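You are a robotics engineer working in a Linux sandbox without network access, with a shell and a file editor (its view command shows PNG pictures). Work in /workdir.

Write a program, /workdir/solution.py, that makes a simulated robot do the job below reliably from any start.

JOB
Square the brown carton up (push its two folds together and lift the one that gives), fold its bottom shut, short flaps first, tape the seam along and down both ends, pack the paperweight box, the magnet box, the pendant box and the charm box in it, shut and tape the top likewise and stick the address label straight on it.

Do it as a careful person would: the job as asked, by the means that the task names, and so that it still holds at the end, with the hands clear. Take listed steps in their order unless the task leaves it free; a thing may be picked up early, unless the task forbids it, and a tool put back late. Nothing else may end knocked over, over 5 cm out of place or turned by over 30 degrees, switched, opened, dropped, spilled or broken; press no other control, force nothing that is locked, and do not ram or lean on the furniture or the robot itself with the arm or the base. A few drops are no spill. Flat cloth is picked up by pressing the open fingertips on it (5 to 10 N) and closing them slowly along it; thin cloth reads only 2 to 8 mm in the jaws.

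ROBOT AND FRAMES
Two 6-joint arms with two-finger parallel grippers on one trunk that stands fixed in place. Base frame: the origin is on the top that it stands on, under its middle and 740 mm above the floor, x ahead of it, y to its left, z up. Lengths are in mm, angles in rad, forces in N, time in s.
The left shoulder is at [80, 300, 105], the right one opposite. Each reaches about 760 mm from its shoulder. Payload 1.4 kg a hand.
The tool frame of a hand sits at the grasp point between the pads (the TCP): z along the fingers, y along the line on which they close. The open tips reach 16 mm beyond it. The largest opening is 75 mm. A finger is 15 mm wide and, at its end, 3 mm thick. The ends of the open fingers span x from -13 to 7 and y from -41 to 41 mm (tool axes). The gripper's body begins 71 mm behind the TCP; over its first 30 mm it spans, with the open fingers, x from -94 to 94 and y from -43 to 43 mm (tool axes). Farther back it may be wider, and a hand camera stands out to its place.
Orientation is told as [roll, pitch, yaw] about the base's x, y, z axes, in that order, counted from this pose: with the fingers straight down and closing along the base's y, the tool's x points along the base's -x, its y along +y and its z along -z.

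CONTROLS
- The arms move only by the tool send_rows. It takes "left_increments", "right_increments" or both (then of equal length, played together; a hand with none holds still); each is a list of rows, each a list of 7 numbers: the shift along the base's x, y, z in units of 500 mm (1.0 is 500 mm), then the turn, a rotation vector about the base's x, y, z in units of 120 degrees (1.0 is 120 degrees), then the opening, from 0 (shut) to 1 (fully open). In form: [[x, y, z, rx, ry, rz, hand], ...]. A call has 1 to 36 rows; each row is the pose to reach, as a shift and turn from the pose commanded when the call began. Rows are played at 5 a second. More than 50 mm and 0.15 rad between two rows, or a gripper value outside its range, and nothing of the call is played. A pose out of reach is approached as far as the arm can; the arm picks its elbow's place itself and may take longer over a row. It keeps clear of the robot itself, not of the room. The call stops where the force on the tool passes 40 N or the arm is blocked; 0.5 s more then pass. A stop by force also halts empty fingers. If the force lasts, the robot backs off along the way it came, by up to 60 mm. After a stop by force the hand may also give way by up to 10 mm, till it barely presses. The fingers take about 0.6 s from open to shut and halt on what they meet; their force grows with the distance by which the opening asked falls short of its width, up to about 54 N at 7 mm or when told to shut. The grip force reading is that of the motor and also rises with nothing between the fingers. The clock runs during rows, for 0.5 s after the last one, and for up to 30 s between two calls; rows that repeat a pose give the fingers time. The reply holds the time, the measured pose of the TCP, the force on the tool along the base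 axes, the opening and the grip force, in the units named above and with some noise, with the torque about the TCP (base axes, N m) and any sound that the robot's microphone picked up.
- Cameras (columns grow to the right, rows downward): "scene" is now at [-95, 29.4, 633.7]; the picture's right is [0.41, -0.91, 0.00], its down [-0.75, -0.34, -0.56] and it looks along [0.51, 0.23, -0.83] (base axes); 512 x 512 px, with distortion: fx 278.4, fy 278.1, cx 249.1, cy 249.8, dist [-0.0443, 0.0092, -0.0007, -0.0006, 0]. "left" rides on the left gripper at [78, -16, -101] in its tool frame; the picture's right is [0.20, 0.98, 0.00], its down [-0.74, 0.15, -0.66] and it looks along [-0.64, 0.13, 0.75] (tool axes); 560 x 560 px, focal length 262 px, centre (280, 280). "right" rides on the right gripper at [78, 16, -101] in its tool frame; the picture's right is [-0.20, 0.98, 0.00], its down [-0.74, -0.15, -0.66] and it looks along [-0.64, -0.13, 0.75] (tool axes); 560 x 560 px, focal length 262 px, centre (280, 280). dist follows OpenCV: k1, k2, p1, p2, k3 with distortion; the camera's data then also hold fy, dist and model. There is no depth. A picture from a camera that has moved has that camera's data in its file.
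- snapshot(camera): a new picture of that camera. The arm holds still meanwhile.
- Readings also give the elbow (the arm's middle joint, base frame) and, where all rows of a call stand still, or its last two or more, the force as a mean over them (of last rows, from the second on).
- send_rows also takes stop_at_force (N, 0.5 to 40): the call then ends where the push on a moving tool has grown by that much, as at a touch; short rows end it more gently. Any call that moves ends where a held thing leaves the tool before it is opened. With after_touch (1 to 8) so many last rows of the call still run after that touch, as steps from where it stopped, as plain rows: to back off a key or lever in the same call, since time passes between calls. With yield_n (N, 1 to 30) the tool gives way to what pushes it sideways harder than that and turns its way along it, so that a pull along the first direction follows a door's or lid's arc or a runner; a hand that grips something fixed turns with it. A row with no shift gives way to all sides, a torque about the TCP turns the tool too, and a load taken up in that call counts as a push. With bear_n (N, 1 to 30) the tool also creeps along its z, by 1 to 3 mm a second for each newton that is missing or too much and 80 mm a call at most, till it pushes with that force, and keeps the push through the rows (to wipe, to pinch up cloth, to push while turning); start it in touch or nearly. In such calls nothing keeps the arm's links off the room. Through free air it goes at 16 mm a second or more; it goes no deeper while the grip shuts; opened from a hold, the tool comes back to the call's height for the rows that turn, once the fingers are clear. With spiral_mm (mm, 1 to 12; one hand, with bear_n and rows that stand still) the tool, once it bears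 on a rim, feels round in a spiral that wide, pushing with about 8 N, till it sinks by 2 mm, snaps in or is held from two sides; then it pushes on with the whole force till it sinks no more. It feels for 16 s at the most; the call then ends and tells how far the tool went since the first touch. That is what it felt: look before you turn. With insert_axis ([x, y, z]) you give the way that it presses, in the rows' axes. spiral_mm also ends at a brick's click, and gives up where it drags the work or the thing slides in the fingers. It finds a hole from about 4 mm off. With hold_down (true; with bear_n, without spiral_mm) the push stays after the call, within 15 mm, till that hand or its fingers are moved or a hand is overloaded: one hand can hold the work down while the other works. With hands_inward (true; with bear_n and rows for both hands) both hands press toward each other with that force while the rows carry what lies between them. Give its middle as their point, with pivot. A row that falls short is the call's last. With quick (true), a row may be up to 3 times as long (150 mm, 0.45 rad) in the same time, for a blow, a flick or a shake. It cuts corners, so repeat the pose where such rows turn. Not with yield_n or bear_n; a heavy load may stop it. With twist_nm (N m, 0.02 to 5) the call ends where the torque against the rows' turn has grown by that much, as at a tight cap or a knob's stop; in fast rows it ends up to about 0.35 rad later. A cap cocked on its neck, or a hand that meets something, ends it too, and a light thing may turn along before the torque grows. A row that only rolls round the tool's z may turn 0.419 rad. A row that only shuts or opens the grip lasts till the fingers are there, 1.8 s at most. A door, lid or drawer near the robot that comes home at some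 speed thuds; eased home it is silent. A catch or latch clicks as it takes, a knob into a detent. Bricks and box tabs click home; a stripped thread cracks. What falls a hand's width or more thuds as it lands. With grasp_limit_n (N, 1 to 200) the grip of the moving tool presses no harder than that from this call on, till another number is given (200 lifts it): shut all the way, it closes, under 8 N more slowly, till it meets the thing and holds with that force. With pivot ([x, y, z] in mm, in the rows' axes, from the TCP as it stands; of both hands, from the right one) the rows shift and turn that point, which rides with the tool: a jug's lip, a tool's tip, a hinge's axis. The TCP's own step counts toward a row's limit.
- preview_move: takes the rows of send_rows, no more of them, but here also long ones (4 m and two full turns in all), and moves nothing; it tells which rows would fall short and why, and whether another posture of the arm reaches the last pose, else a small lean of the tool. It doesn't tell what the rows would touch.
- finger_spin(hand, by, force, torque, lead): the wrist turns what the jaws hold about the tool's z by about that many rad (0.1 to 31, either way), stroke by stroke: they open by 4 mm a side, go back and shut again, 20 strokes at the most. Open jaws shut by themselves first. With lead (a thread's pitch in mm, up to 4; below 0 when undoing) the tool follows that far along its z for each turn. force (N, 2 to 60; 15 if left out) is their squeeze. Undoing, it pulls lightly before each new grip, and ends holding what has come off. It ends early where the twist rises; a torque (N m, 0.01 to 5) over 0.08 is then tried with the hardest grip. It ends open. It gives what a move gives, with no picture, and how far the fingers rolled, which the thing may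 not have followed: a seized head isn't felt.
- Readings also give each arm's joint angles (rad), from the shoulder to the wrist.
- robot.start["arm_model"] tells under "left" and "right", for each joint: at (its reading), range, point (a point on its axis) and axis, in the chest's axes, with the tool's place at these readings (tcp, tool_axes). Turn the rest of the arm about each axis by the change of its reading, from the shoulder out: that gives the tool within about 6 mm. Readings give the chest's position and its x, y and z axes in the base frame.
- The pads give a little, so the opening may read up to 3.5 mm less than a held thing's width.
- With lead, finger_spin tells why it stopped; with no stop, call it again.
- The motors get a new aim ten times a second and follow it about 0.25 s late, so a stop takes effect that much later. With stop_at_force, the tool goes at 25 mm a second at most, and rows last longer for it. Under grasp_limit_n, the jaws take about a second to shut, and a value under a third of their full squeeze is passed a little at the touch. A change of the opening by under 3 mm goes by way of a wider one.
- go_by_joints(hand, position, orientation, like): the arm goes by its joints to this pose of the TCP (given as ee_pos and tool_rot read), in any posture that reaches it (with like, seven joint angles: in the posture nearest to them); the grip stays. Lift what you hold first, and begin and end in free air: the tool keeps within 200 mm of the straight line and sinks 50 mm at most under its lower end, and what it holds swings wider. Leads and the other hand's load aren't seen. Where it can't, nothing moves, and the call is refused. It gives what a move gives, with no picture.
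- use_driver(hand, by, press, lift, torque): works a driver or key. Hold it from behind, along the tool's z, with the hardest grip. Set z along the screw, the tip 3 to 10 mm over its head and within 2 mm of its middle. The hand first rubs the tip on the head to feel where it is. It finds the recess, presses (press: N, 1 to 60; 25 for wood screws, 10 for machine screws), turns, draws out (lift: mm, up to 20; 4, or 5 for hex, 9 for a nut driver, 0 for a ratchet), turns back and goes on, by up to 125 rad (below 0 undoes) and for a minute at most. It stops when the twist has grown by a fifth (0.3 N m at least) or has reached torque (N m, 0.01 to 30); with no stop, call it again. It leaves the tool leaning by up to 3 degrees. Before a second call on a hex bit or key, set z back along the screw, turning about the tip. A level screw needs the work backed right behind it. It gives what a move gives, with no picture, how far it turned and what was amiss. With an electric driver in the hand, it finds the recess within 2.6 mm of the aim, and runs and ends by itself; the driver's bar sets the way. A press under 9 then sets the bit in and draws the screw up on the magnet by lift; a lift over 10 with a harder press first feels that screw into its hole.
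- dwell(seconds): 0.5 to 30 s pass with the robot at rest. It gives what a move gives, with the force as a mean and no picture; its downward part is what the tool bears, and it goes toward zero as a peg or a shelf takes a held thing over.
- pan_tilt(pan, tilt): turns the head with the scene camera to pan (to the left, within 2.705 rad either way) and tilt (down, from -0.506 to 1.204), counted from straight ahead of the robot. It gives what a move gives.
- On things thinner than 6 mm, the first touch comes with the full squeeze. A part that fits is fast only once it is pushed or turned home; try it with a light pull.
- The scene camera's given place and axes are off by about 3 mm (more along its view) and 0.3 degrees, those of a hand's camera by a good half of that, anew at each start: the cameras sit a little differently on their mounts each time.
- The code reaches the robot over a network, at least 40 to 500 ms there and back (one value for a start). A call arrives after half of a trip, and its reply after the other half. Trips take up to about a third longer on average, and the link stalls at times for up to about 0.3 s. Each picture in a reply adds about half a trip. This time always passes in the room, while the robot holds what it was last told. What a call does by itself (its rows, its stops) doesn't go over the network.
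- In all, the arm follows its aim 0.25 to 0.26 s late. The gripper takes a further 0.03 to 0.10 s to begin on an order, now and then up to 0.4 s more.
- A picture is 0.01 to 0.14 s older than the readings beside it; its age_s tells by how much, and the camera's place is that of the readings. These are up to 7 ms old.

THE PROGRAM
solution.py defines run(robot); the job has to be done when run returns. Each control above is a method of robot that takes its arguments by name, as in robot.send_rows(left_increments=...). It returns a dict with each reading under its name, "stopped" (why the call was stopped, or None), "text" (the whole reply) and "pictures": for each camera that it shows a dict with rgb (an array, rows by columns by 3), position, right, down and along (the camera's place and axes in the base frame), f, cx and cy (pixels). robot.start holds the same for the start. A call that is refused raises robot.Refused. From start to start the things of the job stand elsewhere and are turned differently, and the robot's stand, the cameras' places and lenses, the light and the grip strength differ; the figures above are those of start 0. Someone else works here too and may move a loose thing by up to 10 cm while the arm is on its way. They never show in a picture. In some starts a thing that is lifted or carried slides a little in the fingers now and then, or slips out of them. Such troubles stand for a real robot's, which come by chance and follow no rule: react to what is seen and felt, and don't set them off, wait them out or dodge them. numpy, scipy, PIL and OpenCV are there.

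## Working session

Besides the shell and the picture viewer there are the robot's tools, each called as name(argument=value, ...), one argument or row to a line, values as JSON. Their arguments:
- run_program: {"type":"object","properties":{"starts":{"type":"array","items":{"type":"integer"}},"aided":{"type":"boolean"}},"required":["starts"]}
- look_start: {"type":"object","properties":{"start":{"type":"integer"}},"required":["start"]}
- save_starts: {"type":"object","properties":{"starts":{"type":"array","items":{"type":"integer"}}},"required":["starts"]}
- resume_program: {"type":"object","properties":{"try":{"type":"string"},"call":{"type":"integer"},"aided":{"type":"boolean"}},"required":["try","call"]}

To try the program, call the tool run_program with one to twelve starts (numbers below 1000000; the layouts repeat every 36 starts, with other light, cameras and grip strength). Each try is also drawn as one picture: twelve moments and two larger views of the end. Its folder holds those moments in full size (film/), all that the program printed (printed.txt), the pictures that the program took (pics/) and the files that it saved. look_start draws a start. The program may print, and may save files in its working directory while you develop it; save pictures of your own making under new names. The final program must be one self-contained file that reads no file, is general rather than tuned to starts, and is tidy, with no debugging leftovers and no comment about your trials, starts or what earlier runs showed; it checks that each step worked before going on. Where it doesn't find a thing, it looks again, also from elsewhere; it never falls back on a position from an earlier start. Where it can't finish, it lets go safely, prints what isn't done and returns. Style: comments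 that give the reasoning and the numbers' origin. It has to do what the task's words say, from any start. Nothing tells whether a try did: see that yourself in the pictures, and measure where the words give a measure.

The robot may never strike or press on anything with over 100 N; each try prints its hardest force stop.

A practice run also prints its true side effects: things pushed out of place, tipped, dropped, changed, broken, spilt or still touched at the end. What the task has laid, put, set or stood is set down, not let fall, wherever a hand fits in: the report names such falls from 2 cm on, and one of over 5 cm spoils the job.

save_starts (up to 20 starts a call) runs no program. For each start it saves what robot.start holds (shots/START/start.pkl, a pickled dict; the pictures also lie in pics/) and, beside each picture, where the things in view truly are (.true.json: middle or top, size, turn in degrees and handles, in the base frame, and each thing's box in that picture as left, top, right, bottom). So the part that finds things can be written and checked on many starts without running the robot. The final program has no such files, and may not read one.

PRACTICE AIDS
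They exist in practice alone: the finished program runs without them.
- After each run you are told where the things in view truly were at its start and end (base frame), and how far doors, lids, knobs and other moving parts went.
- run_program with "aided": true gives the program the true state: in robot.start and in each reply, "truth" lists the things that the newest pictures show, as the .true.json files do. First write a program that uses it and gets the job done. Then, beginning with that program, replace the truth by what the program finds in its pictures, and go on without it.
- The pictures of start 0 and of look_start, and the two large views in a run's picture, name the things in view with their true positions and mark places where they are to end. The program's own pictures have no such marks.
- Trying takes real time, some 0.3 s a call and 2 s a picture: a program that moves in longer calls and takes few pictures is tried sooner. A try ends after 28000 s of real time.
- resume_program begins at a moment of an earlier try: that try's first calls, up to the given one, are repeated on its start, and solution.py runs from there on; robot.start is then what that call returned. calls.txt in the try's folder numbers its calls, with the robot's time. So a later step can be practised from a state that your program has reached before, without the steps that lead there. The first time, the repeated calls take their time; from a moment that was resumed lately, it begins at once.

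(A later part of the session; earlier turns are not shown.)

```bash
cd /workdir && cat dev/dv.py dev/ex1.py dev/ex2.py dev/ex3.py
```

```text
"""dev harness: loads src/*.py into this namespace; checkpoints, truth"""
import glob,pickle,sys,os,time,traceback
for _f in sorted(glob.glob('/workdir/src/[a-z]_*.py')): exec(compile(open(_f).read(),_f,'exec'),globals())
np.set_printoptions(precision=1,suppress=True,linewidth=220)
class Spy:
    def __init__(s,robot,n=0,T=None):
        s._r=robot; s.start=robot.start; s.Refused=robot.Refused; s.n=n; s.T=T or {}; s.fresh={}; s.note(robot.start)
    def note(s,r):
        if r.get('pictures') or r is s.start:
            s.fresh={t['name'].replace('brown carton ',''):t for t in r.get('truth',[]) or []}; s.T.update(s.fresh)
    def __getattr__(s,name):
        def f(**kw):
            r=getattr(s._r,name)(**kw); s.n+=1; s.note(r)
            ex=[l for l in r['text'].split('\n') if l and not l.startswith(('time','left_','right_','chest','head pan','left joints','right joints','stops so')) and 'changed by as much' not in l and name!='snapshot']
            if ex: print('  >>',s.n,' | '.join(ex)[:300])
            return r
        return f
def begin(robot,cls,resume=None):
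    sys.stdout=open('log.txt','w',buffering=1)
    if resume:
        d=glob.glob(f'/workdir/runs/{int(resume[0]):03d}_*')[0]
        st=pickle.load(open(f'{d}/ck_{resume[1]}.pkl','rb'))
        spy=Spy(robot,st.pop('_n'),st.pop('_T')); b=cls.__new__(cls); b.__dict__.update(dict(offset={h:np.zeros(6) for h in HANDS},held=dict.fromkeys(HANDS,np.zeros((0,4))),blocks={},shift={h:np.zeros(3) for h in HANDS})); b.__dict__.update(st); b.robot=spy; BASE.update({h:NOMINAL_BASE[h]+b.shift[h] for h in HANDS})
    else: b=cls(Spy(robot))
    return b
def ck(b,name):
    d={k:v for k,v in b.__dict__.items() if k!='robot' and not callable(v)}; d['_n']=b.robot.n; d['_T']=b.robot.T
    pickle.dump(d,open(f'ck_{name}.pkl','wb')); print('CHECKPOINT',name,'call',b.robot.n,'t',b.reply['time'])
def show(b,*hs,tag=''):
    for h in hs or HANDS:
        a=b.aim[h]; p=b.point(h,a.at)
        print(f' [{b.robot.n}] {tag} {h[0]} at',p,'off',p-a.p,turn_of(b.axes(h)@a.R.T)/DEG,'F',b.force(h),'gap',b.gap(h))
def snap(b,cam='scene'): return b.robot.snapshot(camera=cam)['pictures'][cam]
def angles(b,tag='',cam='scene'):
    snap(b,cam); T=b.robot.fresh
    c=T.get('brown carton',{})
    print('   ANG',tag,' '.join(''.join(x[0] for x in k.split()[:2])+f"={t['now']:.0f}" for k,t in sorted(T.items()) if 'now' in t),'| front',c.get('centre'),c.get('yaw'),c.get('tilt'),'inside',T.get('inside',{}).get('top'),T.get('inside',{}).get('yaw'))
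def tr(b,*names,cam='scene'):
    if cam: snap(b,cam)
    for k,t in b.robot.fresh.items():
        if any(n in k for n in names): print('   ',k,{a:v for a,v in t.items() if a not in('name','box','size','moves','shut_open')})
def guard(f):
    def g(robot):
        try: f(robot)
        except Exception: traceback.print_exc(file=sys.stdout)
    return g
def fixcam(c,h,off,q=None):
    """hand picture's camera corrected by joint offsets (tool pose recovered from the camera's own data)"""
    s=1 if h=='left' else -1
    M=np.column_stack([unit(vec(s*.2,.98,0)),unit(vec(-.74,s*.15,-.66)),unit(vec(-.64,s*.13,.75))]); M=Rotation.from_matrix(M).as_matrix()
    A=np.column_stack([c['right'],c['down'],c['along']]); R=A@M.T; o=vec(78,-16*s,-101); p=np.array(c['position'])-R@o
    q=joints_for(h,p,R)[0]; p2,R2=chain(h,q+off)[:2]; A2=R2@M
    return dict(c,position=p2+R2@o,right=A2[:,0],down=A2[:,1],along=A2[:,2])
from dv import *
def flat(b):
    t=b.robot.fresh.get('brown carton') or b.robot.fresh['inside']; a=t['yaw']*DEG; u=heading(a); w=heading(a-np.pi/2)
    return vec(*t['top'][:2],0)-45.5*w if 'top' in t else vec(*t['centre'][:2],0),a,u,w
PARK={'left':Aim([230,470,200],down(.8,.6)),'right':Aim([230,-470,200],down(-.8,.6))}
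def gun_aim(c,a): return Aim(vec(*c[:2],12)-40*heading(a)-18*heading(a+np.pi/2),down(a+np.pi),60)
def park_gun(b):
    g=b.robot.T['red tape gun']; A=gun_aim(g['centre'],g['yaw']*DEG); B=gun_aim([230,480],np.pi)
    b.move(left=A.but(90*UP),by_joints=True); b.move(left=A,speed=100); b.grip('left',0)
    b.load['left']=(4.5,vec(45,0,0))
    b.move(left=[A.but(110*UP,gap=0),A.but(110*UP+130*X,gap=0),B.but(110*UP+110*X,gap=0),B.but(110*UP,gap=0)]); b.move(left=B.but(gap=0),speed=80)
    b.load['left']=None; b.grip('left',60); b.move(left=B.but(110*UP))
def drag(b,c1,a1):
    c,a,u,w=flat(b)
    def pose(c,a,z,f):
        u=heading(a); m=c+70*u
        return {h:Aim(m+s*100*u+z*UP,down(a-np.pi/2,.25,bearing(h,m)),70,-f*UP) for h,s in zip(HANDS,(1,-1))}
    b.move(**pose(c,a,80,0),by_joints=True); b.move(**pose(c,a,10,0),speed=100); b.move(**pose(c,a,10,5)); show(b)
    goal=pose(c1,a1,10,5); b.move(**goal,speed=80)
    for _ in range(2): b.move(**{h:b.aim[h].but((goal[h].p-b.point(h))*vec(1,1,0)) for h in HANDS},speed=80)
    show(b); b.move(**{h:goal[h].but(p=b.point(h),push=0*X) for h in HANDS}); b.move(**pose(c1,a1,70,0))
def pop(b,gap=7,lean=45):
    c,a,u,w=flat(b); A,B=c-100*u,c+240*u
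    dirs={'left':a+np.pi+15*DEG,'right':a-25*DEG}; inw={'left':-u,'right':u}
    R={h:down(dirs[h]+(np.pi/2 if h=='left' else -np.pi/2),(lean if h=='left' else 42)*DEG,dirs[h]) for h in HANDS}
    aim={'left':Aim(B+14*u+4*UP,R['left'],gap),'right':Aim(A-14*u+2*UP,R['right'],0)}
    b.move(**{h:aim[h].but(50*UP) for h in HANDS},by_joints=True)
    b.move(**{h:aim[h].but(push=-2*UP) for h in HANDS},speed=80); show(b)
    for h in HANDS: aim[h].p[2]=b.point(h)[2]
    for h in HANDS: aim[h].p=b.point(h)
    r=aim['right']; b.move(left=aim['left'].but(push=-2*UP),right=r.but(7*UP)); show(b,'right')
    b.move(right=r.but(10*u+4*UP),speed=40); show(b,'right')
    dz=r.p[2]+2-b.point('right')[2]
    b.move(right=r.but(50*u+(4+dz)*UP),speed=50); show(b)
    b.move(right=r.but(p=vec(*b.point('right')[:2],r.p[2]),push=2*u-3*UP)); show(b); angles(b)
    P={h:b.point(h) for h in HANDS}; d0=norm(P['left']-P['right']); print('d0',d0)
    def at(t,f,lift=0):
        t=t*DEG; pb=P['left']+140*((np.cos(t)-1)*u+np.sin(t)*UP)+lift*UP; d=unit(pb-P['right'])
        return dict(left=aim['left'].but(p=pb,push=-f*d),right=aim['right'].but(p=P['right'],push=f*d-1*UP))
    def theta(): return np.arccos(np.clip(((340-d0+norm(b.point('left')-b.point('right')))**2-200**2-140**2)/56000,-1,1))/DEG
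    b.move(**at(0,10)); 
    for f in (12,16,20,24):
        b.move(**at(0,f,25),speed=100); print(f,'theta',theta()); show(b); angles(b)
        if theta()>25: break
    for t,f in ((30,14),(50,10),(70,8),(90,6)):
        b.move(**at(t,f,4),speed=100); print(t,'theta',theta()); show(b); angles(b)
    b.P=P
def overbend(b,top=137):
    u=heading(92*DEG); L=b.aim['left']; hinge=vec(286,-163,2)+100*u; hinge[0]=b.point('left')[0]
    def at(t,gap,f,lean,inn=0):
        d=np.cos(t*DEG)*u+np.sin(t*DEG)*UP; dirn=angle_of(-u)+15*DEG
        R=down(dirn+np.pi/2,lean*DEG,dirn)
        return Aim(hinge+142*d+inn*R[:,2],R,gap,f)
    b.move(left=at(100,30,-5*UP-2*u,40,10),speed=60); show(b); angles(b)
    r=b.aim['right']; b.move(right=[r.but(-30*u+8*UP,push=0*X),r.but(-130*u+60*UP,push=0*X)],speed=150); show(b); angles(b)
    for t in (112,124,top):
        b.move(left=at(t,30,-4*UP-1.5*u,40-(t-100)*.4,7),speed=60); show(b,'left'); angles(b)
    b.move(left=[at(115,30,0*X,30,0),at(95,30,0*X,30,-20)],speed=60); show(b,'left'); angles(b)
    b.move(left=b.aim['left'].but(80*u+20*UP)); angles(b)
    b.call('dwell',seconds=10); angles(b)
from ex1 import *
from geo import *
def true_box(b,cam='scene',say=True):
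    """centre, axes: ex right wall -> left wall, ey front -> back, ez toward top flaps"""
    snap(b,cam); T=b.robot.fresh; M=[];P=[]
    th=[T[k]['now'] if k!='back wall' else 180-T[k]['now'] for k in('left wall','right wall','back wall') if k in T][0]*DEG
    s=71.5*vec(-np.cos(th),np.sin(th),0)
    PARTS={'brown carton':('centre',-s),'back wall':('centre',s),'left wall':('centre',101.5*X),'right wall':('centre',-101.5*X)}
    for e,z in(('top',UP),('bottom',-UP)):
        PARTS.update({f'front {e} flap':('pivot',-s+50*z),f'back {e} flap':('pivot',s+50*z),f'left {e} flap':('pivot',101.5*X+47*z),f'right {e} flap':('pivot',-101.5*X+47*z)})
    for k,(key,m) in PARTS.items():
        if k in T: M.append(m); P.append(T[k][key])
    M=np.array(M,float);P=np.array(P,float)
    R=Rotation.align_vectors(P-P.mean(0),M-M.mean(0))[0].as_matrix(); C=P.mean(0)-R@M.mean(0)
    if say: print('   BOX',C.round(),'ex',np.round(R[:,0]*100),'ez',np.round(R[:,2]*100),'th',round(th/DEG),' '.join(''.join(x[0] for x in k.split()[:2])+f"={t['now']:.0f}" for k,t in sorted(T.items()) if 'flap' in k and abs(t['now'])>2))
    return C,R
SQ={'left':down(-10*DEG,50*DEG,-70*DEG),'right':down(0,60*DEG,60*DEG)}
def tips(T,n,half,f,R=SQ): return {h:Aim(T+s*half*n,R[h],0,-s*f*n) for h,s in zip(HANDS,(1,-1))}
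def take(b,T,n,half,f=5):
    b.move(**{h:a.but(90*UP) for h,a in tips(T,n,half+30,0).items()},by_joints=True,speed=220)
    b.move(**tips(T,n,half+15,0)); b.move(**tips(T,n,half,2),speed=60)
    half=(b.point('left')-b.point('right'))@n/2
    b.move(**tips(T,n,half,f)); show(b); print('half',half); return half
def path(b,pts,half,f,speed=100):
    W=[tips(T,n,half,f) for T,n in pts]; b.move(**{h:[w[h] for w in W] for h in HANDS},speed=speed)
def let_go(b,T,n,half):
    b.move(**tips(T,n,half+30,0),speed=80)
def rep(b):
    C,R=true_box(b); print('    tips in box',*[((b.point(h)-C)@R).round() for h in HANDS],'F',*[b.force(h) for h in HANDS])
def rollA(b,f=6,bias=18):
    C,R=true_box(b); n=unit(R[:,0]*np.sign(R[1,0])*207+bias*UP); T=C-36*R[:,2]-28*UP
    half=take(b,T,n,104,f); rep(b)
    def N(rho): return unit(207*Y+bias*(turn(-rho*DEG*Y)@UP))
    path(b,[(vec(350,-120,T[2]+3),N(0))],half,f); rep(b)
    for x,z,rho in((350,100,22),(340,140,48),(325,160,80),(315,166,90)):
        path(b,[(vec(x,-120,z),N(rho))],half,f); rep(b)
    path(b,[(vec(315,-120,152),N(90))],half,f,60); rep(b)
    let_go(b,vec(315,-120,156),N(90),half); true_box(b)
def slide(b,to,z=135,f=4):
    C,R=true_box(b); n=R[:,0]*np.sign(R[1,0]); T=vec(C[0],C[1],z)+35*heading(angle_of(n)-np.pi/2); to=(to[0]+35,to[1])
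    b.move(**tips(T,n,125,0)); b.move(**tips(T,n,104,2),speed=60); half=(b.point('left')-b.point('right'))@n/2
    b.move(**tips(T,n,half,f)); path(b,[(vec(*to,z),Y)],half,f); rep(b); let_go(b,vec(*to,z),Y,half)
def shorts(b,top=115,hold=10,zh=47):
    C,R=true_box(b); n=R[:,0]*np.sign(R[1,0]); a=angle_of(n)-np.pi/2
    def at(phi,f=0,off=0,rho=48):
        W={}; p=phi*DEG
        for h,s in zip(HANDS,(1,-1)):
            out=s*np.cos(p)*n+np.sin(p)*UP; P=C+s*101.5*n+zh*UP+rho*(-s*np.sin(p)*n+np.cos(p)*UP)+(3+off)*out-(np.interp(phi,(0,90),(10,28)))*heading(a)
            inw=np.interp(phi,(0,90,135),(50,18,-3))*DEG; fw=np.interp(phi,(0,60,90,135),(35,20,8,0) if h=='right' else (0,0,0,0))*DEG
            z=unit(-UP-s*n*np.tan(inw)+heading(a)*np.tan(fw)); W[h]=leaned(h,Aim(P,frame(z,-heading(a)),0,-f*out))
        return W
    def go(*ws,**k): b.move(**{h:[w[h] for w in ws] for h in HANDS},**k)
    go(at(0,0,22),by_joints=True); go(at(0,0),at(20,2),at(45,2.5),speed=70); rep(b)
    go(at(70,2.5),at(90,2.5),speed=70); rep(b); show(b)
    go(at(top,2.5),speed=70); rep(b); show(b)
    b.call('dwell',seconds=hold); rep(b)
    go(at(100),at(85),at(60),speed=60); rep(b); go(at(30,0,30)); rep(b)
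def leaned(h,a,want=.12):
    """lean the tool outward till the wrist pitch is in range"""
    for d in range(0,70,2):
        R=turn(-d*DEG*heading(bearing(h,a.p)+np.pi/2))@a.R; q,m=joints_for(h,a.p-R@a.at,R)
        if HIGH[3]-q[3]>want and q[2]>.35: break
    return a.but(R=R)
def yaw_by_flap(b,to):
    C,R=true_box(b); n=R[:,0]*np.sign(R[1,0]); a=angle_of(n)-np.pi/2; C=C*vec(1,1,0)
    def at(C,a,g): return Aim(C+71.5*heading(a)+212*UP,down(a-np.pi/2,50*DEG),g)
    b.move(right=b.aim['right'].but(-70*Y+20*UP),left=b.aim['left'].but(60*UP+30*Y))
    b.move(left=at(C,a,60).back(70),by_joints=True); b.move(left=at(C,a,60),speed=100); b.grip('left',0); show(b,'left')
    b.move(left=[at(C+t*(vec(*to,0)-C),a+t*(np.pi/2-a),0) for t in(.25,.5,.75,1)]); rep(b); show(b,'left')
    b.grip('left',50); b.move(left=b.aim['left'].back(70)); rep(b)
def longs(b,top=95,f=3.5):
    C,R=true_box(b); n=R[:,1]*np.sign(R[1,1]); a=angle_of(n)-np.pi/2
    def at(phi,f=0,off=0,rho=48):
        W={}; p=phi*DEG
        for h,s in zip(HANDS,(1,-1)):
            out=s*np.cos(p)*n+np.sin(p)*UP; P=C+s*71.5*n+50*UP+rho*(-s*np.sin(p)*n+np.cos(p)*UP)+(3+off)*out
            inw=np.interp(phi,(0,90),(55,40))*DEG; fw=np.interp(phi,(0,90),(35,20) if h=='right' else (0,0))*DEG
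            z=unit(-UP-s*n*np.tan(inw)+heading(a)*np.tan(fw)); W[h]=leaned(h,Aim(P,frame(z,-heading(a)),0,-f*out))
        return W
    def go(*ws,**k): b.move(**{h:[w[h] for w in ws] for h in HANDS},**k)
    go(at(0,0,25),by_joints=True); go(at(0,0),at(15,f),speed=70); rep(b); go(at(40,f),speed=70); rep(b)
    go(at(70,f),at(top,f),speed=70); rep(b); show(b)
    go(at(85),at(60),speed=60); rep(b); go(at(30,0,30)); rep(b)
from ex2 import *
def upright(b,say=True):
    C,R=true_box(b,say=say); e=R[:,0]*np.sign(R[0,0]); a=angle_of(e); return vec(C[0],C[1],C[2]+50),a
def long_aim(h,C,a,phi,f=0,off=0,rho=50,along=0):
    e,n=heading(a),heading(a+np.pi/2); s=1 if h=='left' else -1; p=phi*DEG
    out=s*np.cos(p)*n+np.sin(p)*UP; P=C+s*71.5*n+rho*(-s*np.sin(p)*n+np.cos(p)*UP)+(3+off)*out+along*e
    inw=np.interp(phi,(0,90),(55,45))*DEG; fw=np.interp(phi,(0,90),(35,25) if h=='right' else (0,0))*DEG
    z=unit(-UP-s*n*np.tan(inw)+e*np.tan(fw)); return leaned(h,Aim(P,frame(z,-e),0,-f*out))
def longs2(b):
    C,a=upright(b); e,n=heading(a),heading(a+np.pi/2)
    H=Aim(C+54*e+11*n-20*UP,down(a+184*DEG,36.5*DEG,a-15*DEG),0,-3*UP)
    L=lambda *x,**k:long_aim('right',C,a,*x,**k)
    b.move(left=b.aim['left'].but(40*UP+40*Y),right=b.aim['right'].but(-20*Y))
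    b.move(left=H.but(125*UP,push=0*X),right=L(0,0,25),by_joints=True); b.move(left=H,speed=80); rep(b); show(b)
    b.move(right=[L(0),L(20,1.5),L(38,2)],speed=70); rep(b)
    b.move(left=[H.but(40*UP+10*n,push=0*X),H.but(130*UP+10*n,push=0*X)],right=[L(45,2),L(60,2.5)],speed=100); rep(b)
    b.move(right=[L(75,3),L(92,4)],speed=70); rep(b)
    M=lambda *x,**k:long_aim('left',C,a,*x,**k)
    b.move(left=M(0,0,35).but(50*UP),by_joints=True); b.move(left=M(0,0,25)); rep(b)
    b.move(left=[M(0),M(20,1.5),M(45,2),M(70,3),M(92,4)],speed=70); rep(b); show(b)
    b.move(left=[M(80),M(50,0,10),M(40,0,50)],right=[L(80),L(50,0,10),L(40,0,50)]); rep(b)
def holder(C,a,f=10,along=70): return Aim(C+along*heading(a)+2*UP,down(a+25*DEG,20*DEG),60,-f*UP)
def take_gun(b):
    g=b.robot.T['red tape gun']; A=gun_aim(g['centre'],g['yaw']*DEG)
    b.move(left=A.but(140*UP),by_joints=True,speed=200); snap(b); g=b.robot.T['red tape gun']; A=gun_aim(g['centre'],g['yaw']*DEG)
    b.move(left=A.but(60*UP)); b.move(left=A,speed=100); b.grip('left',0); show(b,'left')
    b.load['left']=(4.5,vec(45,0,0)); b.move(left=A.but(130*UP,gap=0))
ROLLER=vec(181,32,-2)
def gun_at(P,a,beta,f=0*X):
    s=heading(a); return Aim(P,frame(heading(a-np.pi/2),-(np.cos(beta*DEG)*s+np.sin(beta*DEG)*UP)),0,f,ROLLER)
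def true_roller(b):
    g=b.robot.fresh.get('red tape gun'); print('   gun',g and {k:v for k,v in g.items() if k not in('name','box','size')}, [k for k in b.robot.fresh if 'tape' in k])
OFF13={'left':vec(-.5,.8,0,-2.5,-.1,-1.7)*DEG,'right':vec(-.9,.4,.8,-1.8,0,-1.4)*DEG}
def cal13(b):
    for h in HANDS: b.set_offset(h,OFF13[h])
    b.blocks.update(feeder=Block((254,299),121*DEG,120,180,78),goods=Block((186,-572),-132*DEG,200,200,50),gun=Block((229,491),0,310,125,60))
def longs2(b):
    C,a=upright(b); e,n=heading(a),heading(a+np.pi/2); b.blocks['carton']=Block(C,a,207,147,C[2]+70)
    H=Aim(C+54*e+11*n-20*UP,down(a+184*DEG,36.5*DEG,a-15*DEG),0,-3*UP)
    L=lambda *x,**k:long_aim('right',C,a,*x,**k)
    b.travel(left=H.but(115*UP,push=0*X),right=L(0,0,25)); b.move(left=H,speed=80); rep(b); show(b); snap(b,'right')
    C,a=upright(b,False)
    b.move(right=[L(0),L(20,1.5)],speed=70); rep(b); show(b)
    b.move(right=[L(38,2)],speed=70); rep(b); show(b); snap(b,'right'); ck(b,'half')
    C,a=upright(b,False)
    b.move(left=[H.but(40*UP+10*n,push=0*X),H.but(130*UP+10*n,push=0*X)],right=[L(45,2),L(60,2.5)],speed=100); rep(b)
    b.move(right=[L(75,3),L(92,4)],speed=70); rep(b); C,a=upright(b,False)
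    M=lambda *x,**k:long_aim('left',C,a,*x,**k)
    b.travel(left=M(0,0,25)); rep(b)
    b.move(left=[M(0),M(20,1.5),M(45,2),M(70,3),M(92,4)],speed=70); rep(b); show(b)
    b.move(left=[M(80),M(50,0,10),M(40,0,50)],right=[L(80),L(50,0,10),L(40,0,50)]); rep(b)
def overfold(b,tops=(135,150,165,178)):
    C,R=true_box(b); n=R[:,0]*np.sign(R[1,0]); a=angle_of(n)-np.pi/2
    def at(phi,f=0,off=0):
        W={}; p=phi*DEG; rho=np.interp(phi,(0,90,150),(55,50,45))
        for h,s in zip(HANDS,(1,-1)):
            out=s*np.cos(p)*n+np.sin(p)*UP; P=C+s*101.5*n+47*UP+rho*(-s*np.sin(p)*n+np.cos(p)*UP)+(4+off)*out-(np.interp(phi,(0,90),(10,22)))*heading(a)
            inw=np.interp(phi,(0,90,135,170),(50,18,0,-10))*DEG; fw=np.interp(phi,(0,60,90,135),(35,20,8,0) if h=='right' else (0,0,0,0))*DEG
            z=unit(-UP-s*n*np.tan(inw)+heading(a)*np.tan(fw)); W[h]=Aim(P,frame(z,-heading(a)),0,-f*out)
        return W
    def go(*ws,**k): b.move(**{h:[w[h] for w in ws] for h in HANDS},**k)
    b.move(**at(0,0,22),by_joints=True); go(at(0,0),at(20,2),at(45,2.5),at(70,2.5),at(90,2.5),at(115,2.5),speed=70); rep(b)
    for t in tops:
        go(at(t,3),speed=70); rep(b); show(b); go(at(t-25),at(100),at(70),speed=70); true_box(b); go(at(100),at(t-15,2),speed=70)
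    go(at(120),at(100),at(70),at(30,0,30)); rep(b)
def longs(b,top=95,f=3.5):
    C,a=upright(b); b.blocks['carton']=Block(C,a,207,147,C[2]+70)
    def at(*x,**k): return {h:long_aim(h,C,a,*x,**k) for h in HANDS}
    def go(*ws,**k): b.move(**{h:[w[h] for w in ws] for h in HANDS},**k)
    b.move(left=b.aim['left'].but(40*UP)); b.travel(**at(0,0,30)); rep(b)
    go(at(0,0),at(15,f*.6),speed=70); rep(b); go(at(40,f*.8),speed=70); rep(b)
    go(at(70,f),at(top,f),speed=70); rep(b); show(b); ck(b,'pressed')
    go(at(85),at(60),speed=60); rep(b); go(at(30,0,30)); rep(b)
```

```bash
cd /workdir && cat dev/ex4.py dev/ex5.py dev/ex6.py dev/ex7.py
```

```text
from ex3 import *
GUN_BALLS=np.array([(77,-26.5,0,56),(181,32,-2,27),(165,5,0,28),(140,-10,0,35),(-30,0,0,16),(-65,0,0,16),(-100,0,0,16)],float)
def press_more(b):
    C,a=upright(b)
    def at(*x,**k): return {h:long_aim(h,C,a,*x,**k) for h in HANDS}
    def go(*ws,**k): b.move(**{h:[w[h] for w in ws] for h in HANDS},**k)
    for f in (6,9): go(at(95,f,rho=52),speed=70); rep(b); show(b)
    go(at(85),at(60),speed=60); go(at(30,0,30)); rep(b)
def hold(b,f=12):
    C,a=upright(b); b.blocks['carton']=Block(C,a,207,147,C[2]+50); H=holder(C,a,f)
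    b.move(left=b.aim['left'].but(40*UP+50*Y)); b.travel(right=H.but(75*UP,push=0*X)); b.move(right=H,speed=60); rep(b); show(b,'right'); snap(b,'right')
def take_gun(b):
    g=b.robot.T['red tape gun']; A=gun_aim(g['centre'],g['yaw']*DEG)
    b.travel(left=A.but(130*UP)); snap(b,'left'); g=b.robot.T['red tape gun']; A=gun_aim(g['centre'],g['yaw']*DEG); b.gun_home=A
    b.move(left=A.but(60*UP)); b.move(left=A,speed=100); b.grip('left',0); show(b,'left')
    b.load['left']=(4.5,vec(45,0,0)); b.move(left=A.but(130*UP,gap=0)); b.held['left']=GUN_BALLS; b.blocks.pop('gun')
def recal(b):
    b.set_offset('left',vec(.2,1.1,-.6,-2.7,0,-1.4)*DEG,vec(-17,1.5,.3)); b.set_offset('right',vec(-.2,.7,0,-1.5,0,-1)*DEG,vec(-5.5,2,0))
def gun_at(P,a,beta,f=0*X,at=vec(169,33,-2)):
    s=heading(a); return Aim(P,frame(heading(a-np.pi/2),-(np.cos(beta*DEG)*s+np.sin(beta*DEG)*UP)),0,f,at)
def gun_rep(b,tag=''):
    C,R=true_box(b); snap(b,'left'); g=b.robot.T['red tape gun']; c=vec(*g['centre']); d=vec(*g['handles'][0])-c; beta=np.arctan2(d[2],d[0])+10.1*DEG
    P=c-141*vec(np.cos(beta),0,np.sin(beta))+50*vec(np.sin(beta),0,-np.cos(beta)); a=b.aim['left']
    print('   ',tag,'roller-C',(P-C).round(),'beta',round(beta/DEG),'tilt',g['tilt'],'model',(b.point('left',a.at)-C).round(),'off',(b.point('left',a.at)-a.p).round(),'F',b.force('left'),'Fr',b.force('right'),[k for k in b.robot.fresh if 'tape' in k and 'gun' not in k] or '')
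def gun_at(P,a,beta,f=0*X,at=vec(181,32,-2)):
    s=heading(a); return Aim(P,frame(heading(a-np.pi/2),-(np.cos(beta*DEG)*s+np.sin(beta*DEG)*UP)),0,f,at)
def gun_rep(b,tag=''):
    C,R=true_box(b); e=R[:,0]*np.sign(R[0,0]); n=np.cross(UP,e); snap(b,'left'); g=b.robot.T['red tape gun']; c=vec(*g['centre']); d=vec(*g['handles'][0])-c; beta=np.arctan2(d[2],d@e)+10.1*DEG
    P=c-141*(np.cos(beta)*e+np.sin(beta)*UP)+50*(np.sin(beta)*e-np.cos(beta)*UP)-141*(d@n)/94*n; a=b.aim['left']; M=np.column_stack([e,n,UP])
    print('   ',tag,'roller-C',((P-C)@M).round(),'beta',round(beta/DEG),'tilt',g['tilt'],'model',((b.point('left',a.at)-C)@M).round(),'off',((b.point('left',a.at)-a.p)@M).round(),'F',b.force('left'),'Fr',b.force('right'),[k for k in b.robot.fresh if 'tape' in k and 'gun' not in k] or '')
def yaw_by_flap(b,to,end):
    C,R=true_box(b); n=R[:,0]*np.sign(R[1,0]); a=angle_of(n)-np.pi/2; C=C*vec(1,1,0)
    def at(C,a,g): return Aim(C+71.5*heading(a)+212*UP,down(a-np.pi/2,50*DEG),g)
    b.move(right=b.aim['right'].but(-70*Y+20*UP),left=b.aim['left'].but(60*UP+30*Y))
    b.move(left=at(C,a,60).back(70),by_joints=True); b.move(left=at(C,a,60),speed=100); b.grip('left',0); show(b,'left')
    b.move(left=[at(C+t*(vec(*to,0)-C),a+t*(np.pi/2+end-a),0) for t in(.25,.5,.75,1)]); rep(b); show(b,'left')
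    b.grip('left',50); b.move(left=b.aim['left'].back(70)); rep(b)
def longs(b):
    C,a=upright(b); b.blocks['carton']=Block(C,a,207,147,C[2]+70)
    def at(*x,**k): return {h:long_aim(h,C,a,*x,**k) for h in HANDS}
    def go(*ws,**k): b.move(**{h:[w[h] for w in ws] for h in HANDS},**k)
    b.move(left=b.aim['left'].but(40*UP)); b.travel(**at(0,0,30))
    go(at(0,0),at(15,2),at(40,3),at(70,4.5),at(92,7,rho=52),speed=70); rep(b)
    go(at(85),at(60),at(30,0,30),speed=80); rep(b)
def tape1(b):
    C,a=upright(b); e,n=heading(a),heading(a+np.pi/2); C=C+2.5*UP; b.blocks['carton']=Block(C,a,207,147,C[2])
    G=lambda x,z,beta,f=0*X:gun_at(C+x*e+z*UP,a,beta,f)
    b.travel(left=G(-150,40,95)); b.move(left=G(-130,-55,100)); gun_rep(b)
    b.move(left=G(-116,-55,100,3*e),speed=50); gun_rep(b)
    b.move(left=G(-116,-5,100,3*e),speed=50); gun_rep(b)
    b.move(left=[G(-103.5-12.5*np.cos(t),12.5*np.sin(t),100,3*np.cos(t)*e-5*np.sin(t)*UP) for t in (.5,1,1.57)]+[G(-60,12.5,95,-7*UP)],speed=50); gun_rep(b)
    H=holder(C,a); b.move(right=[H.but(30*UP,push=0*X),H.but(70*UP-120*n,push=0*X)])
    b.move(left=G(50,12.5,50,-7*UP),speed=60); gun_rep(b)
    H=Aim(C-50*e-25*n,down(a+75*DEG,30*DEG),30,-12*UP)
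    b.move(right=[H.but(50*UP-100*n,push=0*X),H.but(30*UP,push=0*X)],by_joints=True); b.move(right=H,speed=60); show(b,'right')
    b.move(left=G(95,12.5,30,-6*UP),speed=50); gun_rep(b)
    b.move(left=[G(103.5+12.5*np.sin(t),12.5*np.cos(t),30-15*t/1.57,-4*(np.sin(t)*e+np.cos(t)*UP)) for t in (0,.5,1,1.57)],speed=40); gun_rep(b); ck(b,'corner')
    b.move(left=G(116,-55,12,-4*e),speed=40); gun_rep(b); ck(b,'down')
    return G,e
GUN_BALLS=np.array([(77+26*np.cos(t),-26+26*np.sin(t),0,33) for t in np.arange(8)*np.pi/4]+[(181,32,-12,16),(181,32,12,16),(168,5,-12,16),(168,5,12,16),(145,10,0,30),(-30,0,0,16),(-65,0,0,16),(-100,0,0,16)],float)
def holder(C,a,f=14,along=30,back=0): return Aim(C+along*heading(a)+2*UP,down(a+45*DEG,20*DEG),75,-f*UP-back*heading(a))
def heard(b): return 'rip' in b.reply['text']
def heard(b): return [l for l in b.reply['text'].split('\n') if l.startswith('heard')]
def tape2(b,rep=gun_rep):
    C,a=upright(b); e,n=heading(a),heading(a+np.pi/2); C=C+2.5*UP; M=np.column_stack([e,n,UP])
    G=lambda x,z,beta,f=0*X:gun_at(C+x*e+z*UP,a,beta,f)
    def now(): return ((b.point('left',b.aim['left'].at)-C)@M)[::2]
    b.move(left=G(-135,-50,100)); b.move(left=G(-116,-50,100,6*e),right=holder(C,a,back=2.5),speed=50,rest=3); xw=now()[0]
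    b.move(left=G(xw,-12,100,5*e+3*UP),speed=50); print(heard(b),now()); xw=now()[0]; z=-12
    while now()[0]<xw+5 and z<40:
        z+=6; b.move(left=G(xw,z,100,4.5*e+3*UP)); print('  up',z,now())
    x,z=now(); zt=z+12.5-np.sqrt(max(12.5**2-max(12.5-(x-xw),0)**2,0)); rep(b)
    b.move(left=[G(xw+15,zt,100,3*e-4*UP),G(xw+55,zt,95,3*e-7*UP)],right=holder(C,a),speed=50); zt=now()[1]; rep(b)
    H=holder(C,a); b.move(right=[H.but(30*UP,push=0*X),H.but(70*UP-130*n,push=0*X)])
    b.move(left=G(50,zt,50,2*e-7*UP),speed=60); rep(b)
    H=Aim(C-50*e-25*n,down(a+75*DEG,30*DEG),30,-12*UP)
    b.move(right=[H.but(50*UP-100*n,push=0*X),H.but(30*UP,push=0*X)],by_joints=True); b.move(right=H,speed=60); show(b,'right')
    x=90; b.move(left=G(x,now()[1],25,2*e-6*UP),speed=50); rep(b); zt=now()[1]
    while now()[1]>zt-5 and x<140:
        x+=6; b.move(left=G(x,zt,25,2*e-5*UP)); print('  out',x,now())
    x,z=now(); xf=x+12.5-np.sqrt(max(12.5**2-max(12.5-(zt-z),0)**2,0)); rep(b); ck(b,'corner')
    b.move(left=[G(xf,zt-15,20,-4*e-3*UP),G(xf,zt-68,12,-5*e-2*UP)],speed=45); rep(b); b.far=(C,a,now()[0],zt-68); ck(b,'down')
from ex4 import *
def clamp(T,a,phi,half,f,sl=None,gap=40,lift=0):
    e,n=heading(a),heading(a+np.pi/2); W={}; sl=(np.interp(phi,(35,90,150,215),(35,25,-5,-30)) if sl is None else sl)*DEG
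    for h,s in zip(HANDS,(1,-1)):
        R=turn(phi*DEG*n)@frame(-s*n*np.cos(sl)+e*np.sin(sl),e)
        W[h]=Aim(T+s*(half+7.5*abs(np.sin(sl)))*n,R,gap,-s*f*n+lift*UP)
    return W
def go(b,*ws,**k): b.move(**{h:[w[h] for w in ws] for h in HANDS},**k)
def flip(b,f=7,to=(315,-15,3)):
    C,R=true_box(b); a=angle_of(R[:,0]*np.sign(R[0,0])); b.blocks['carton']=Block(C,a,207,147,175); T=C-18*UP
    b.travel(**clamp(T,a,35,100,0)); go(b,clamp(T,a,35,74,2),speed=60); half=(b.point('left')-b.point('right'))@heading(a+np.pi/2)/2-4.3; print('half',half)
    go(b,clamp(T,a,35,half,f)); rep(b); show(b); M=vec(335,0,175)
    go(b,clamp(T+25*UP,a,35,half,f,lift=.6),clamp(M,0,35,half,f,lift=.6),speed=100); rep(b); show(b)
    for p in (80,125,170,215): go(b,clamp(M,0,p-22,half,f,lift=.6),clamp(M,0,p,half,f,lift=.6)); rep(b)
    show(b); a=to[2]*DEG; T=vec(*to[:2],70)
    go(b,clamp(T+25*UP,a,215,half,f,lift=.6),speed=100); rep(b); go(b,clamp(T-3*UP,a,215,half,f),speed=50); rep(b); show(b)
    go(b,clamp(T,a,215,half,0),clamp(T+15*UP,a,215,half+30,0),speed=80); true_box(b)
from ex5 import *
def box(b,say=True):
    C,R=true_box(b,say=say); a=angle_of(R[:,0]); a=wrap(a-.8,np.pi)+.8; return vec(C[0],C[1],C[2]+50),a
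def swing(b,to,a1,lean=0):
    """right hand pinches the long flap on the right/far side and turns the carton"""
    C,a=box(b); b.blocks['carton']=Block(C,a,207,147,C[2]+72)
    def at(t,g):
        aa=a+t*(a1-a); return Aim(C+t*(vec(*to,C[2])-C)+71.5*heading(aa-np.pi/2)+40*UP,down(aa,lean*DEG),g)
    b.travel(right=at(0,60).back(65)); b.move(right=at(0,60),speed=100); b.grip('right',0); show(b,'right')
    b.move(right=[at(t,0) for t in(.25,.5,.75,1)]); box(b); show(b,'right')
    b.grip('right',40); b.move(right=b.aim['right'].back(65)); box(b)
NAMES=('paperweight box','magnet box','pendant box','charm box')
def pick(b,name,deep=13,off=8):
    def aim():
        g=b.robot.T[name]; c=vec(*g['centre']); be=bearing('right',c); yaw=be+wrap(g['yaw']*DEG-be,np.pi/2)
        return Aim(c+(20-deep)*UP-off*heading(yaw),down(yaw),75)
    b.travel(right=aim().but(90*UP)); snap(b,'right'); A=aim(); b.move(right=A.but(25*UP)); b.move(right=A,speed=60,rest=1); show(b,'right')
    b.move(right=A.but(A.p-b.point('right')),rest=1); show(b,'right'); b.grip('right',0); show(b,'right')
    b.move(right=b.aim['right'].but(90*UP)); b.held['right']=np.array([(-off+x,y,24,22) for x in(-13,13) for y in(-13,13)],float); show(b,'right')
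def where(b,name,C,a):
    snap(b,'right'); g=b.robot.fresh.get(name)
    if g: print('    ',name,'in box',((vec(*g['centre'])-C*vec(1,1,0))@turn(a*UP)).round(),'yaw',round(wrap(g['yaw']*DEG-a,np.pi/2)/DEG),'tilt',g['tilt'],'tip',((b.point('right')-C*vec(1,1,0))@turn(a*UP)).round(),'F',b.force('right'))
def put(b,name,s,x0,x1,z=45):
    C,a=box(b); e,n=heading(a),heading(a+np.pi/2); b.blocks['carton']=Block(C,a,207,147,C[2]+72)
    def at(x,y,z,g=0): return Aim(C*vec(1,1,0)+x*e+s*y*n+z*UP,down(a-s*np.pi/2),g)
    b.travel(right=at(x0*.5,30,225)); b.move(right=[at(x0*.5,34,160),at(x0,40,110)],speed=100); where(b,name,C,a)
    b.move(right=[at(x0,46,85),at(x0,46,z)],speed=60,rest=1); where(b,name,C,a)
    if x1!=x0: b.move(right=at(x1,46,z),speed=50,rest=1); where(b,name,C,a)
    b.grip('right',62); where(b,name,C,a); b.held['right']=np.zeros((0,4))
    b.move(right=[at(x1,44,90,62),at(x1*.5,38,150,50),at(0,30,205,50)],speed=100); where(b,name,C,a)
def fold_aim(h,C,out,half,zh,phi,f,off,rho,inw,fw,along):
    t=np.cross(UP,out); t=t*np.sign(t@heading(bearing(h,C)-(25*DEG if h=='right' else -25*DEG))); p=phi*DEG
    face=np.cos(p)*out+np.sin(p)*UP; P=C+half*out+zh*UP+rho*(-np.sin(p)*out+np.cos(p)*UP)+(4+off)*face+along*t
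    return Aim(P,frame(-UP-out*np.tan(inw*DEG)+t*np.tan(fw*DEG),-t),0,-f*face)
def shorts2(b):
    C,a=box(b); e=heading(a); b.blocks['carton']=Block(C,a,207,147,C[2]+72)
    def at(phi,f=0,off=0,far=140):
        W={}
        for h,s in zip(HANDS,(1,-1)):
            p=min(phi,far) if h=='left' else phi
            W[h]=fold_aim(h,C,s*e,101.5,-3,p,f,off,np.interp(p,(0,90,150),(55,50,45)),np.interp(p,(0,90,135,170),(30,18,0,-10)),0,-np.interp(p,(0,70),(15,36)))
        return W
    b.travel(**at(0,0,22)); go(b,at(0,0),at(20,2),at(45,2.5),at(70,2.5),at(90,2.5),at(115,2.5),speed=70); rep(b)
    go(b,at(140,3),speed=70); rep(b); show(b); go(b,at(155,3),at(172,3),speed=70); rep(b); show(b)
    go(b,at(140),at(100),at(70),at(30,0,30)); box(b)
def longs3(b):
    C,a=box(b); e,n=heading(a),heading(a+np.pi/2); b.blocks['carton']=Block(C,a,207,147,C[2]+72)
    def at(h,phi,f=0,off=0): return fold_aim(h,C,n if h=='left' else -n,71.5,0,phi,f,off,52,np.interp(phi,(0,90),(50,42)),10 if h=='right' else 0,0)
    H=Aim(C+55*e+18*n-4*UP,down(a),0,-2*UP)
    b.travel(left=H.but(85*UP,push=0*X),right=at('right',0,0,25)); b.move(left=H,speed=70); rep(b); show(b)
    b.move(right=[at('right',0),at('right',20,1.5),at('right',45,2)],speed=70); rep(b)
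    b.move(left=[H.but(40*UP+5*n,push=0*X),H.but(100*UP+5*n,push=0*X)]); rep(b)
    b.travel(left=at('left',0,0,25)); rep(b)
    b.move(left=[at('left',0),at('left',20,1.5),at('left',45,2)],speed=70); rep(b)
    go(b,*[{h:at(h,p,f) for h in HANDS} for p,f in((70,4.5),(92,7))],speed=70); rep(b); show(b)
    go(b,*[{h:at(h,p,0,o) for h in HANDS} for p,o in((85,0),(60,0),(30,30))],speed=80); box(b)
def longs3(b):
    C,a=box(b); e,n=heading(a),heading(a+np.pi/2); b.blocks['carton']=Block(C,a,207,147,C[2]+72)
    def at(h,phi,f=0,off=0): return fold_aim(h,C,n if h=='left' else -n,71.5,0,phi,f,off,52,np.interp(phi,(0,90),(50,42)),10 if h=='right' else 0,0)
    H=Aim(C+62*e+48*n-7*UP,down(a),50,-2*UP)
    b.travel(left=H.but(100*UP+22*n,push=0*X),right=at('right',0,0,25)); b.move(left=[H.but(50*UP+16*n,push=0*X),H.but(10*n),H],speed=70); rep(b); show(b)
    b.move(right=[at('right',0),at('right',20,1.5),at('right',45,2)],left=[H,H.but(push=-2*UP-1.5*n)],speed=70); rep(b)
    b.move(right=[at('right',70,4),at('right',92,7)],left=H,speed=70); rep(b); show(b)
    b.move(left=[H.but(30*UP+15*n,push=0*X),H.but(100*UP+22*n,push=0*X)]); rep(b)
    b.travel(left=at('left',0,0,25)); rep(b)
    b.move(left=[at('left',0),at('left',20,1.5),at('left',45,2),at('left',70,4),at('left',92,7)],speed=70); rep(b); show(b)
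    go(b,*[{h:at(h,p,0,o) for h in HANDS} for p,o in((85,0),(60,0),(30,30))],speed=80); box(b)
from ex6 import *
def gun_in_hand(b):
    """truth: roller in the tool frame"""
    snap(b,'left'); g=b.robot.T['red tape gun']; p,R=chain('left',b.joints('left'))[:2]
    c=(vec(*g['centre'])-p)@R; h=(vec(*g['handles'][0])-p)@R; print('   gun in tool',c.round(),h.round(),g['tilt'],len(g['handles']))
    d=unit(c-h); x=turn(-10.1*DEG*-1*UP)@d
    x=turn(10.1*DEG*UP)@d; y=unit(np.cross(x,UP)); P=c+141*x-50*y; print('   roller',P.round(),'nose',(x*100).round()); return P
def tape(b,at):
    C,a=box(b); e,n=heading(a),heading(a+np.pi/2); C=C+2.5*UP; M=np.column_stack([e,n,UP]); b.blocks['carton']=Block(C,a,207,147,C[2]+50)
    G=lambda x,z,beta,f=0*X:gun_at(C+x*e+z*UP,a,beta,f,at)
    def now(): return ((b.point('left',at)-C)@M).round()
    def say(t): print('  ',t,now(),heard(b),b.force('left'))
    H=holder(C,a); b.travel(right=H.but(75*UP,push=0*X)); b.move(right=H,speed=60); box(b); show(b,'right'); b.blocks['carton']=Block(C,a,207,147,C[2])
    b.travel(left=G(-150,40,95)); b.move(left=G(-135,-55,100)); say('before'); gun_in_hand(b)
    b.move(left=G(-116,-55,100,6*e),right=holder(C,a,back=2.5),speed=50,rest=2); say('wall'); xw=now()[0]
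    b.move(left=G(xw,-8,100,6*e),speed=40); say('up'); box(b)
    b.move(left=G(xw,-8,100),right=H); b.move(left=[G(xw-2,24,100),G(xw+18,24,100),G(xw+19,13,100,-7*UP)],speed=50); say('top'); zt=now()[2]
    b.move(left=G(xw+55,zt,95,-7*UP),speed=40); say('on'); box(b)
    b.move(right=[H.but(30*UP,push=0*X),H.but(70*UP-130*n,push=0*X)])
    b.move(left=[G(-30,zt,70,-7*UP),G(48,zt,55,-8*UP)],speed=60); say('along'); box(b)
    H=Aim(C-55*e-25*n,down(a+75*DEG,30*DEG),30,-12*UP)
    b.move(right=[H.but(50*UP-100*n,push=0*X),H.but(30*UP,push=0*X)],by_joints=True); b.move(right=H,speed=60); show(b,'right')
    b.move(left=G(95,zt,50,-8*UP),speed=50); say('end'); box(b)
    b.move(left=[G(95,zt+10,50),G(130,zt+8,45),G(130,-12,35),G(130,-32,33)],speed=60); say('round'); z=now()[2]
    b.move(left=G(114,z,30,-7*e),right=H.but(push=-15*UP+3*e),speed=50,rest=2); say('press'); x=now()[0]
    b.move(left=G(x,-88,28,-7*e),speed=40); say('down'); z=now()[2]
    for be in (42,48,54,60):
        b.move(left=G(x,z,be,-7*e),speed=40); say(be)
        if 'snap' in str(heard(b)): break
    H=H.but(push=-12*UP)
    b.move(left=G(x,z,45),right=H); b.move(left=[G(x+25,z,45),G(x+25,50,60)]); say('off')
    b.move(right=[H.but(30*UP,push=0*X),H.but(70*UP-130*n,push=0*X)]); box(b); gun_in_hand(b)
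def gun_back(b):
    A=b.gun_home; b.travel(left=A.but(130*UP,gap=0)); b.move(left=A.but(gap=0),speed=80); b.load['left']=None; b.held['left']=np.zeros((0,4)); b.grip('left',60); b.move(left=A.but(110*UP))
    snap(b,'left'); g=b.robot.T['red tape gun']; b.blocks['gun']=Block(g['centre'],g['yaw']*DEG,310,125,60)
def settle(b,h,aim,times=1,axes=np.eye(3)):
    for _ in range(times): b.move(**{h:b.aim[h].but(axes@(aim.p-b.point(h,aim.at)))},speed=80)
def holder(C,a,f=16,along=40,gap=40,back=0,lean=10): return Aim(C+along*heading(a),down(a+35*DEG,lean*DEG),gap,-f*UP-back*heading(a))
def tape(b,at):
    C,a=box(b); C=C+2.5*UP; b.blocks['carton']=Block(C,a,207,147,C[2]+50); H=holder(C,a)
    A=H.but(62*UP,push=0*X,gap=75); b.travel(right=A); settle(b,'right',A)
    b.move(right=[H.but(40*UP,push=-3*UP,gap=75),H.but(20*UP,push=-8*UP,gap=48),H],speed=60); show(b,'right')
    H=H.but(p=b.point('right')); C,a=box(b); C=C+2.5*UP; e,n=heading(a),heading(a+np.pi/2); M=np.column_stack([e,n,UP]); H=b.aim['right']
    b.blocks['carton']=Block(C,a,207,147,C[2])
    G=lambda x,z,beta,f=0*X:gun_at(C+x*e+z*UP,a,beta,f,at)
    def now(): return ((b.point('left',at)-C)@M).round()
    def say(t): print('  ',t,now(),heard(b),b.force('left'))
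    b.travel(left=G(-150,40,95)); b.move(left=G(-140,-55,100)); say('before'); at=gun_in_hand(b)
    b.move(left=G(-116,-55,100,6*e),right=H.but(push=H.push-2.5*e),speed=50,rest=2); say('wall'); xw=now()[0]; gun_in_hand(b)
    b.move(left=G(xw,-8,100,6*e),speed=40); say('up')
    for z in range(4,45,8):
        b.move(left=G(xw,z,100,4.5*e+2*UP)); say(z)
        if now()[0]>xw+22: break
    else: raise Trouble('not on top')
    x,_,z=now(); b.move(left=G(x+5,min(z,15),100,e-7*UP),right=H,speed=50); say('top'); zt=now()[2]
    if zt<0: raise Trouble('off')
    b.move(left=G(xw+60,zt,92,e-8*UP),speed=40); say('on'); box(b); gun_in_hand(b)
    b.move(right=[H.but(30*UP,push=0*X),H.but(70*UP-130*n,push=0*X)])
    b.move(left=[G(-30,zt,70,e-8*UP),G(48,zt,55,e-8*UP)],speed=60); say('along'); box(b); gun_in_hand(b)
    H=Aim(C-55*e-25*n,down(a+75*DEG,30*DEG),30,-12*UP)
    b.move(right=[H.but(50*UP-100*n,push=0*X),H.but(30*UP,push=0*X)],by_joints=True); b.move(right=H,speed=60); show(b,'right')
    b.move(left=G(95,zt,50,-8*UP),speed=50); say('end'); box(b)
    b.move(left=[G(95,zt+10,50),G(130,zt+8,45),G(130,-12,35),G(130,-32,33)],speed=60); say('round'); z=now()[2]
    if z>-15: raise Trouble('not round')
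    b.move(left=G(114,z,30,-7*e),right=H.but(push=-15*UP+3*e),speed=50,rest=2); say('press'); x=now()[0]; gun_in_hand(b)
    b.move(left=G(x,-85,28,-7*e),speed=40); say('down'); z=now()[2]
    for be in (42,48,54,60):
        b.move(left=G(x,z,be,-7*e),speed=40); say(be)
        if 'snap' in str(heard(b)): break
    H=H.but(push=-12*UP)
    b.move(left=G(x,z,45),right=H); b.move(left=[G(x+25,z,45),G(x+25,50,60)]); say('off')
    b.move(right=[H.but(30*UP,push=0*X),H.but(70*UP-130*n,push=0*X)]); box(b); gun_in_hand(b)
def eye(h,target,yaw,dist,lean=0,gap=75):
    """aim whose hand camera looks at target from dist"""
    s=1 if h=='left' else -1; R=down(yaw,lean); return Aim(vec(*target)-dist*R@unit(vec(-.64+.1,s*.13,.75+.1)),R,gap,at=vec(78,-16*s,-101))
def side_grip(P,f,s,pitch,gap,push=0*X):
    """hand points along f turned by s*90deg, pitched down; straight side toward -f"""
    z=np.cos(pitch*DEG)*heading(f+s*np.pi/2)-np.sin(pitch*DEG)*UP
    return Aim(P,frame(z,-heading(f)),gap,push)
def lab(b,tag='',cam='scene'):
    snap(b,cam); t=b.robot.fresh.get('address label'); print('   LAB',tag,t and (t['centre'],t['yaw'],t['tilt'],t['foot_top_z']),'tip',b.point('left').round(),'F',b.force('left'),'gap',b.gap('left'),heard(b))
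def labb(b,C,a,tag='',cam='scene'):
    snap(b,cam); t=b.robot.fresh.get('address label'); M=turn(a*UP)
    print('   LAB',tag,t and (((vec(*t['centre'])-C)@M).round(),round(wrap(t['yaw']*DEG-a-np.pi/2,np.pi)/DEG),t['tilt'],(vec(*t['foot_top_z'])-C[2]).round()),'tip',((b.point('left')-C)@M).round(),'F',b.force('left'),'gap',b.gap('left'),heard(b))
```

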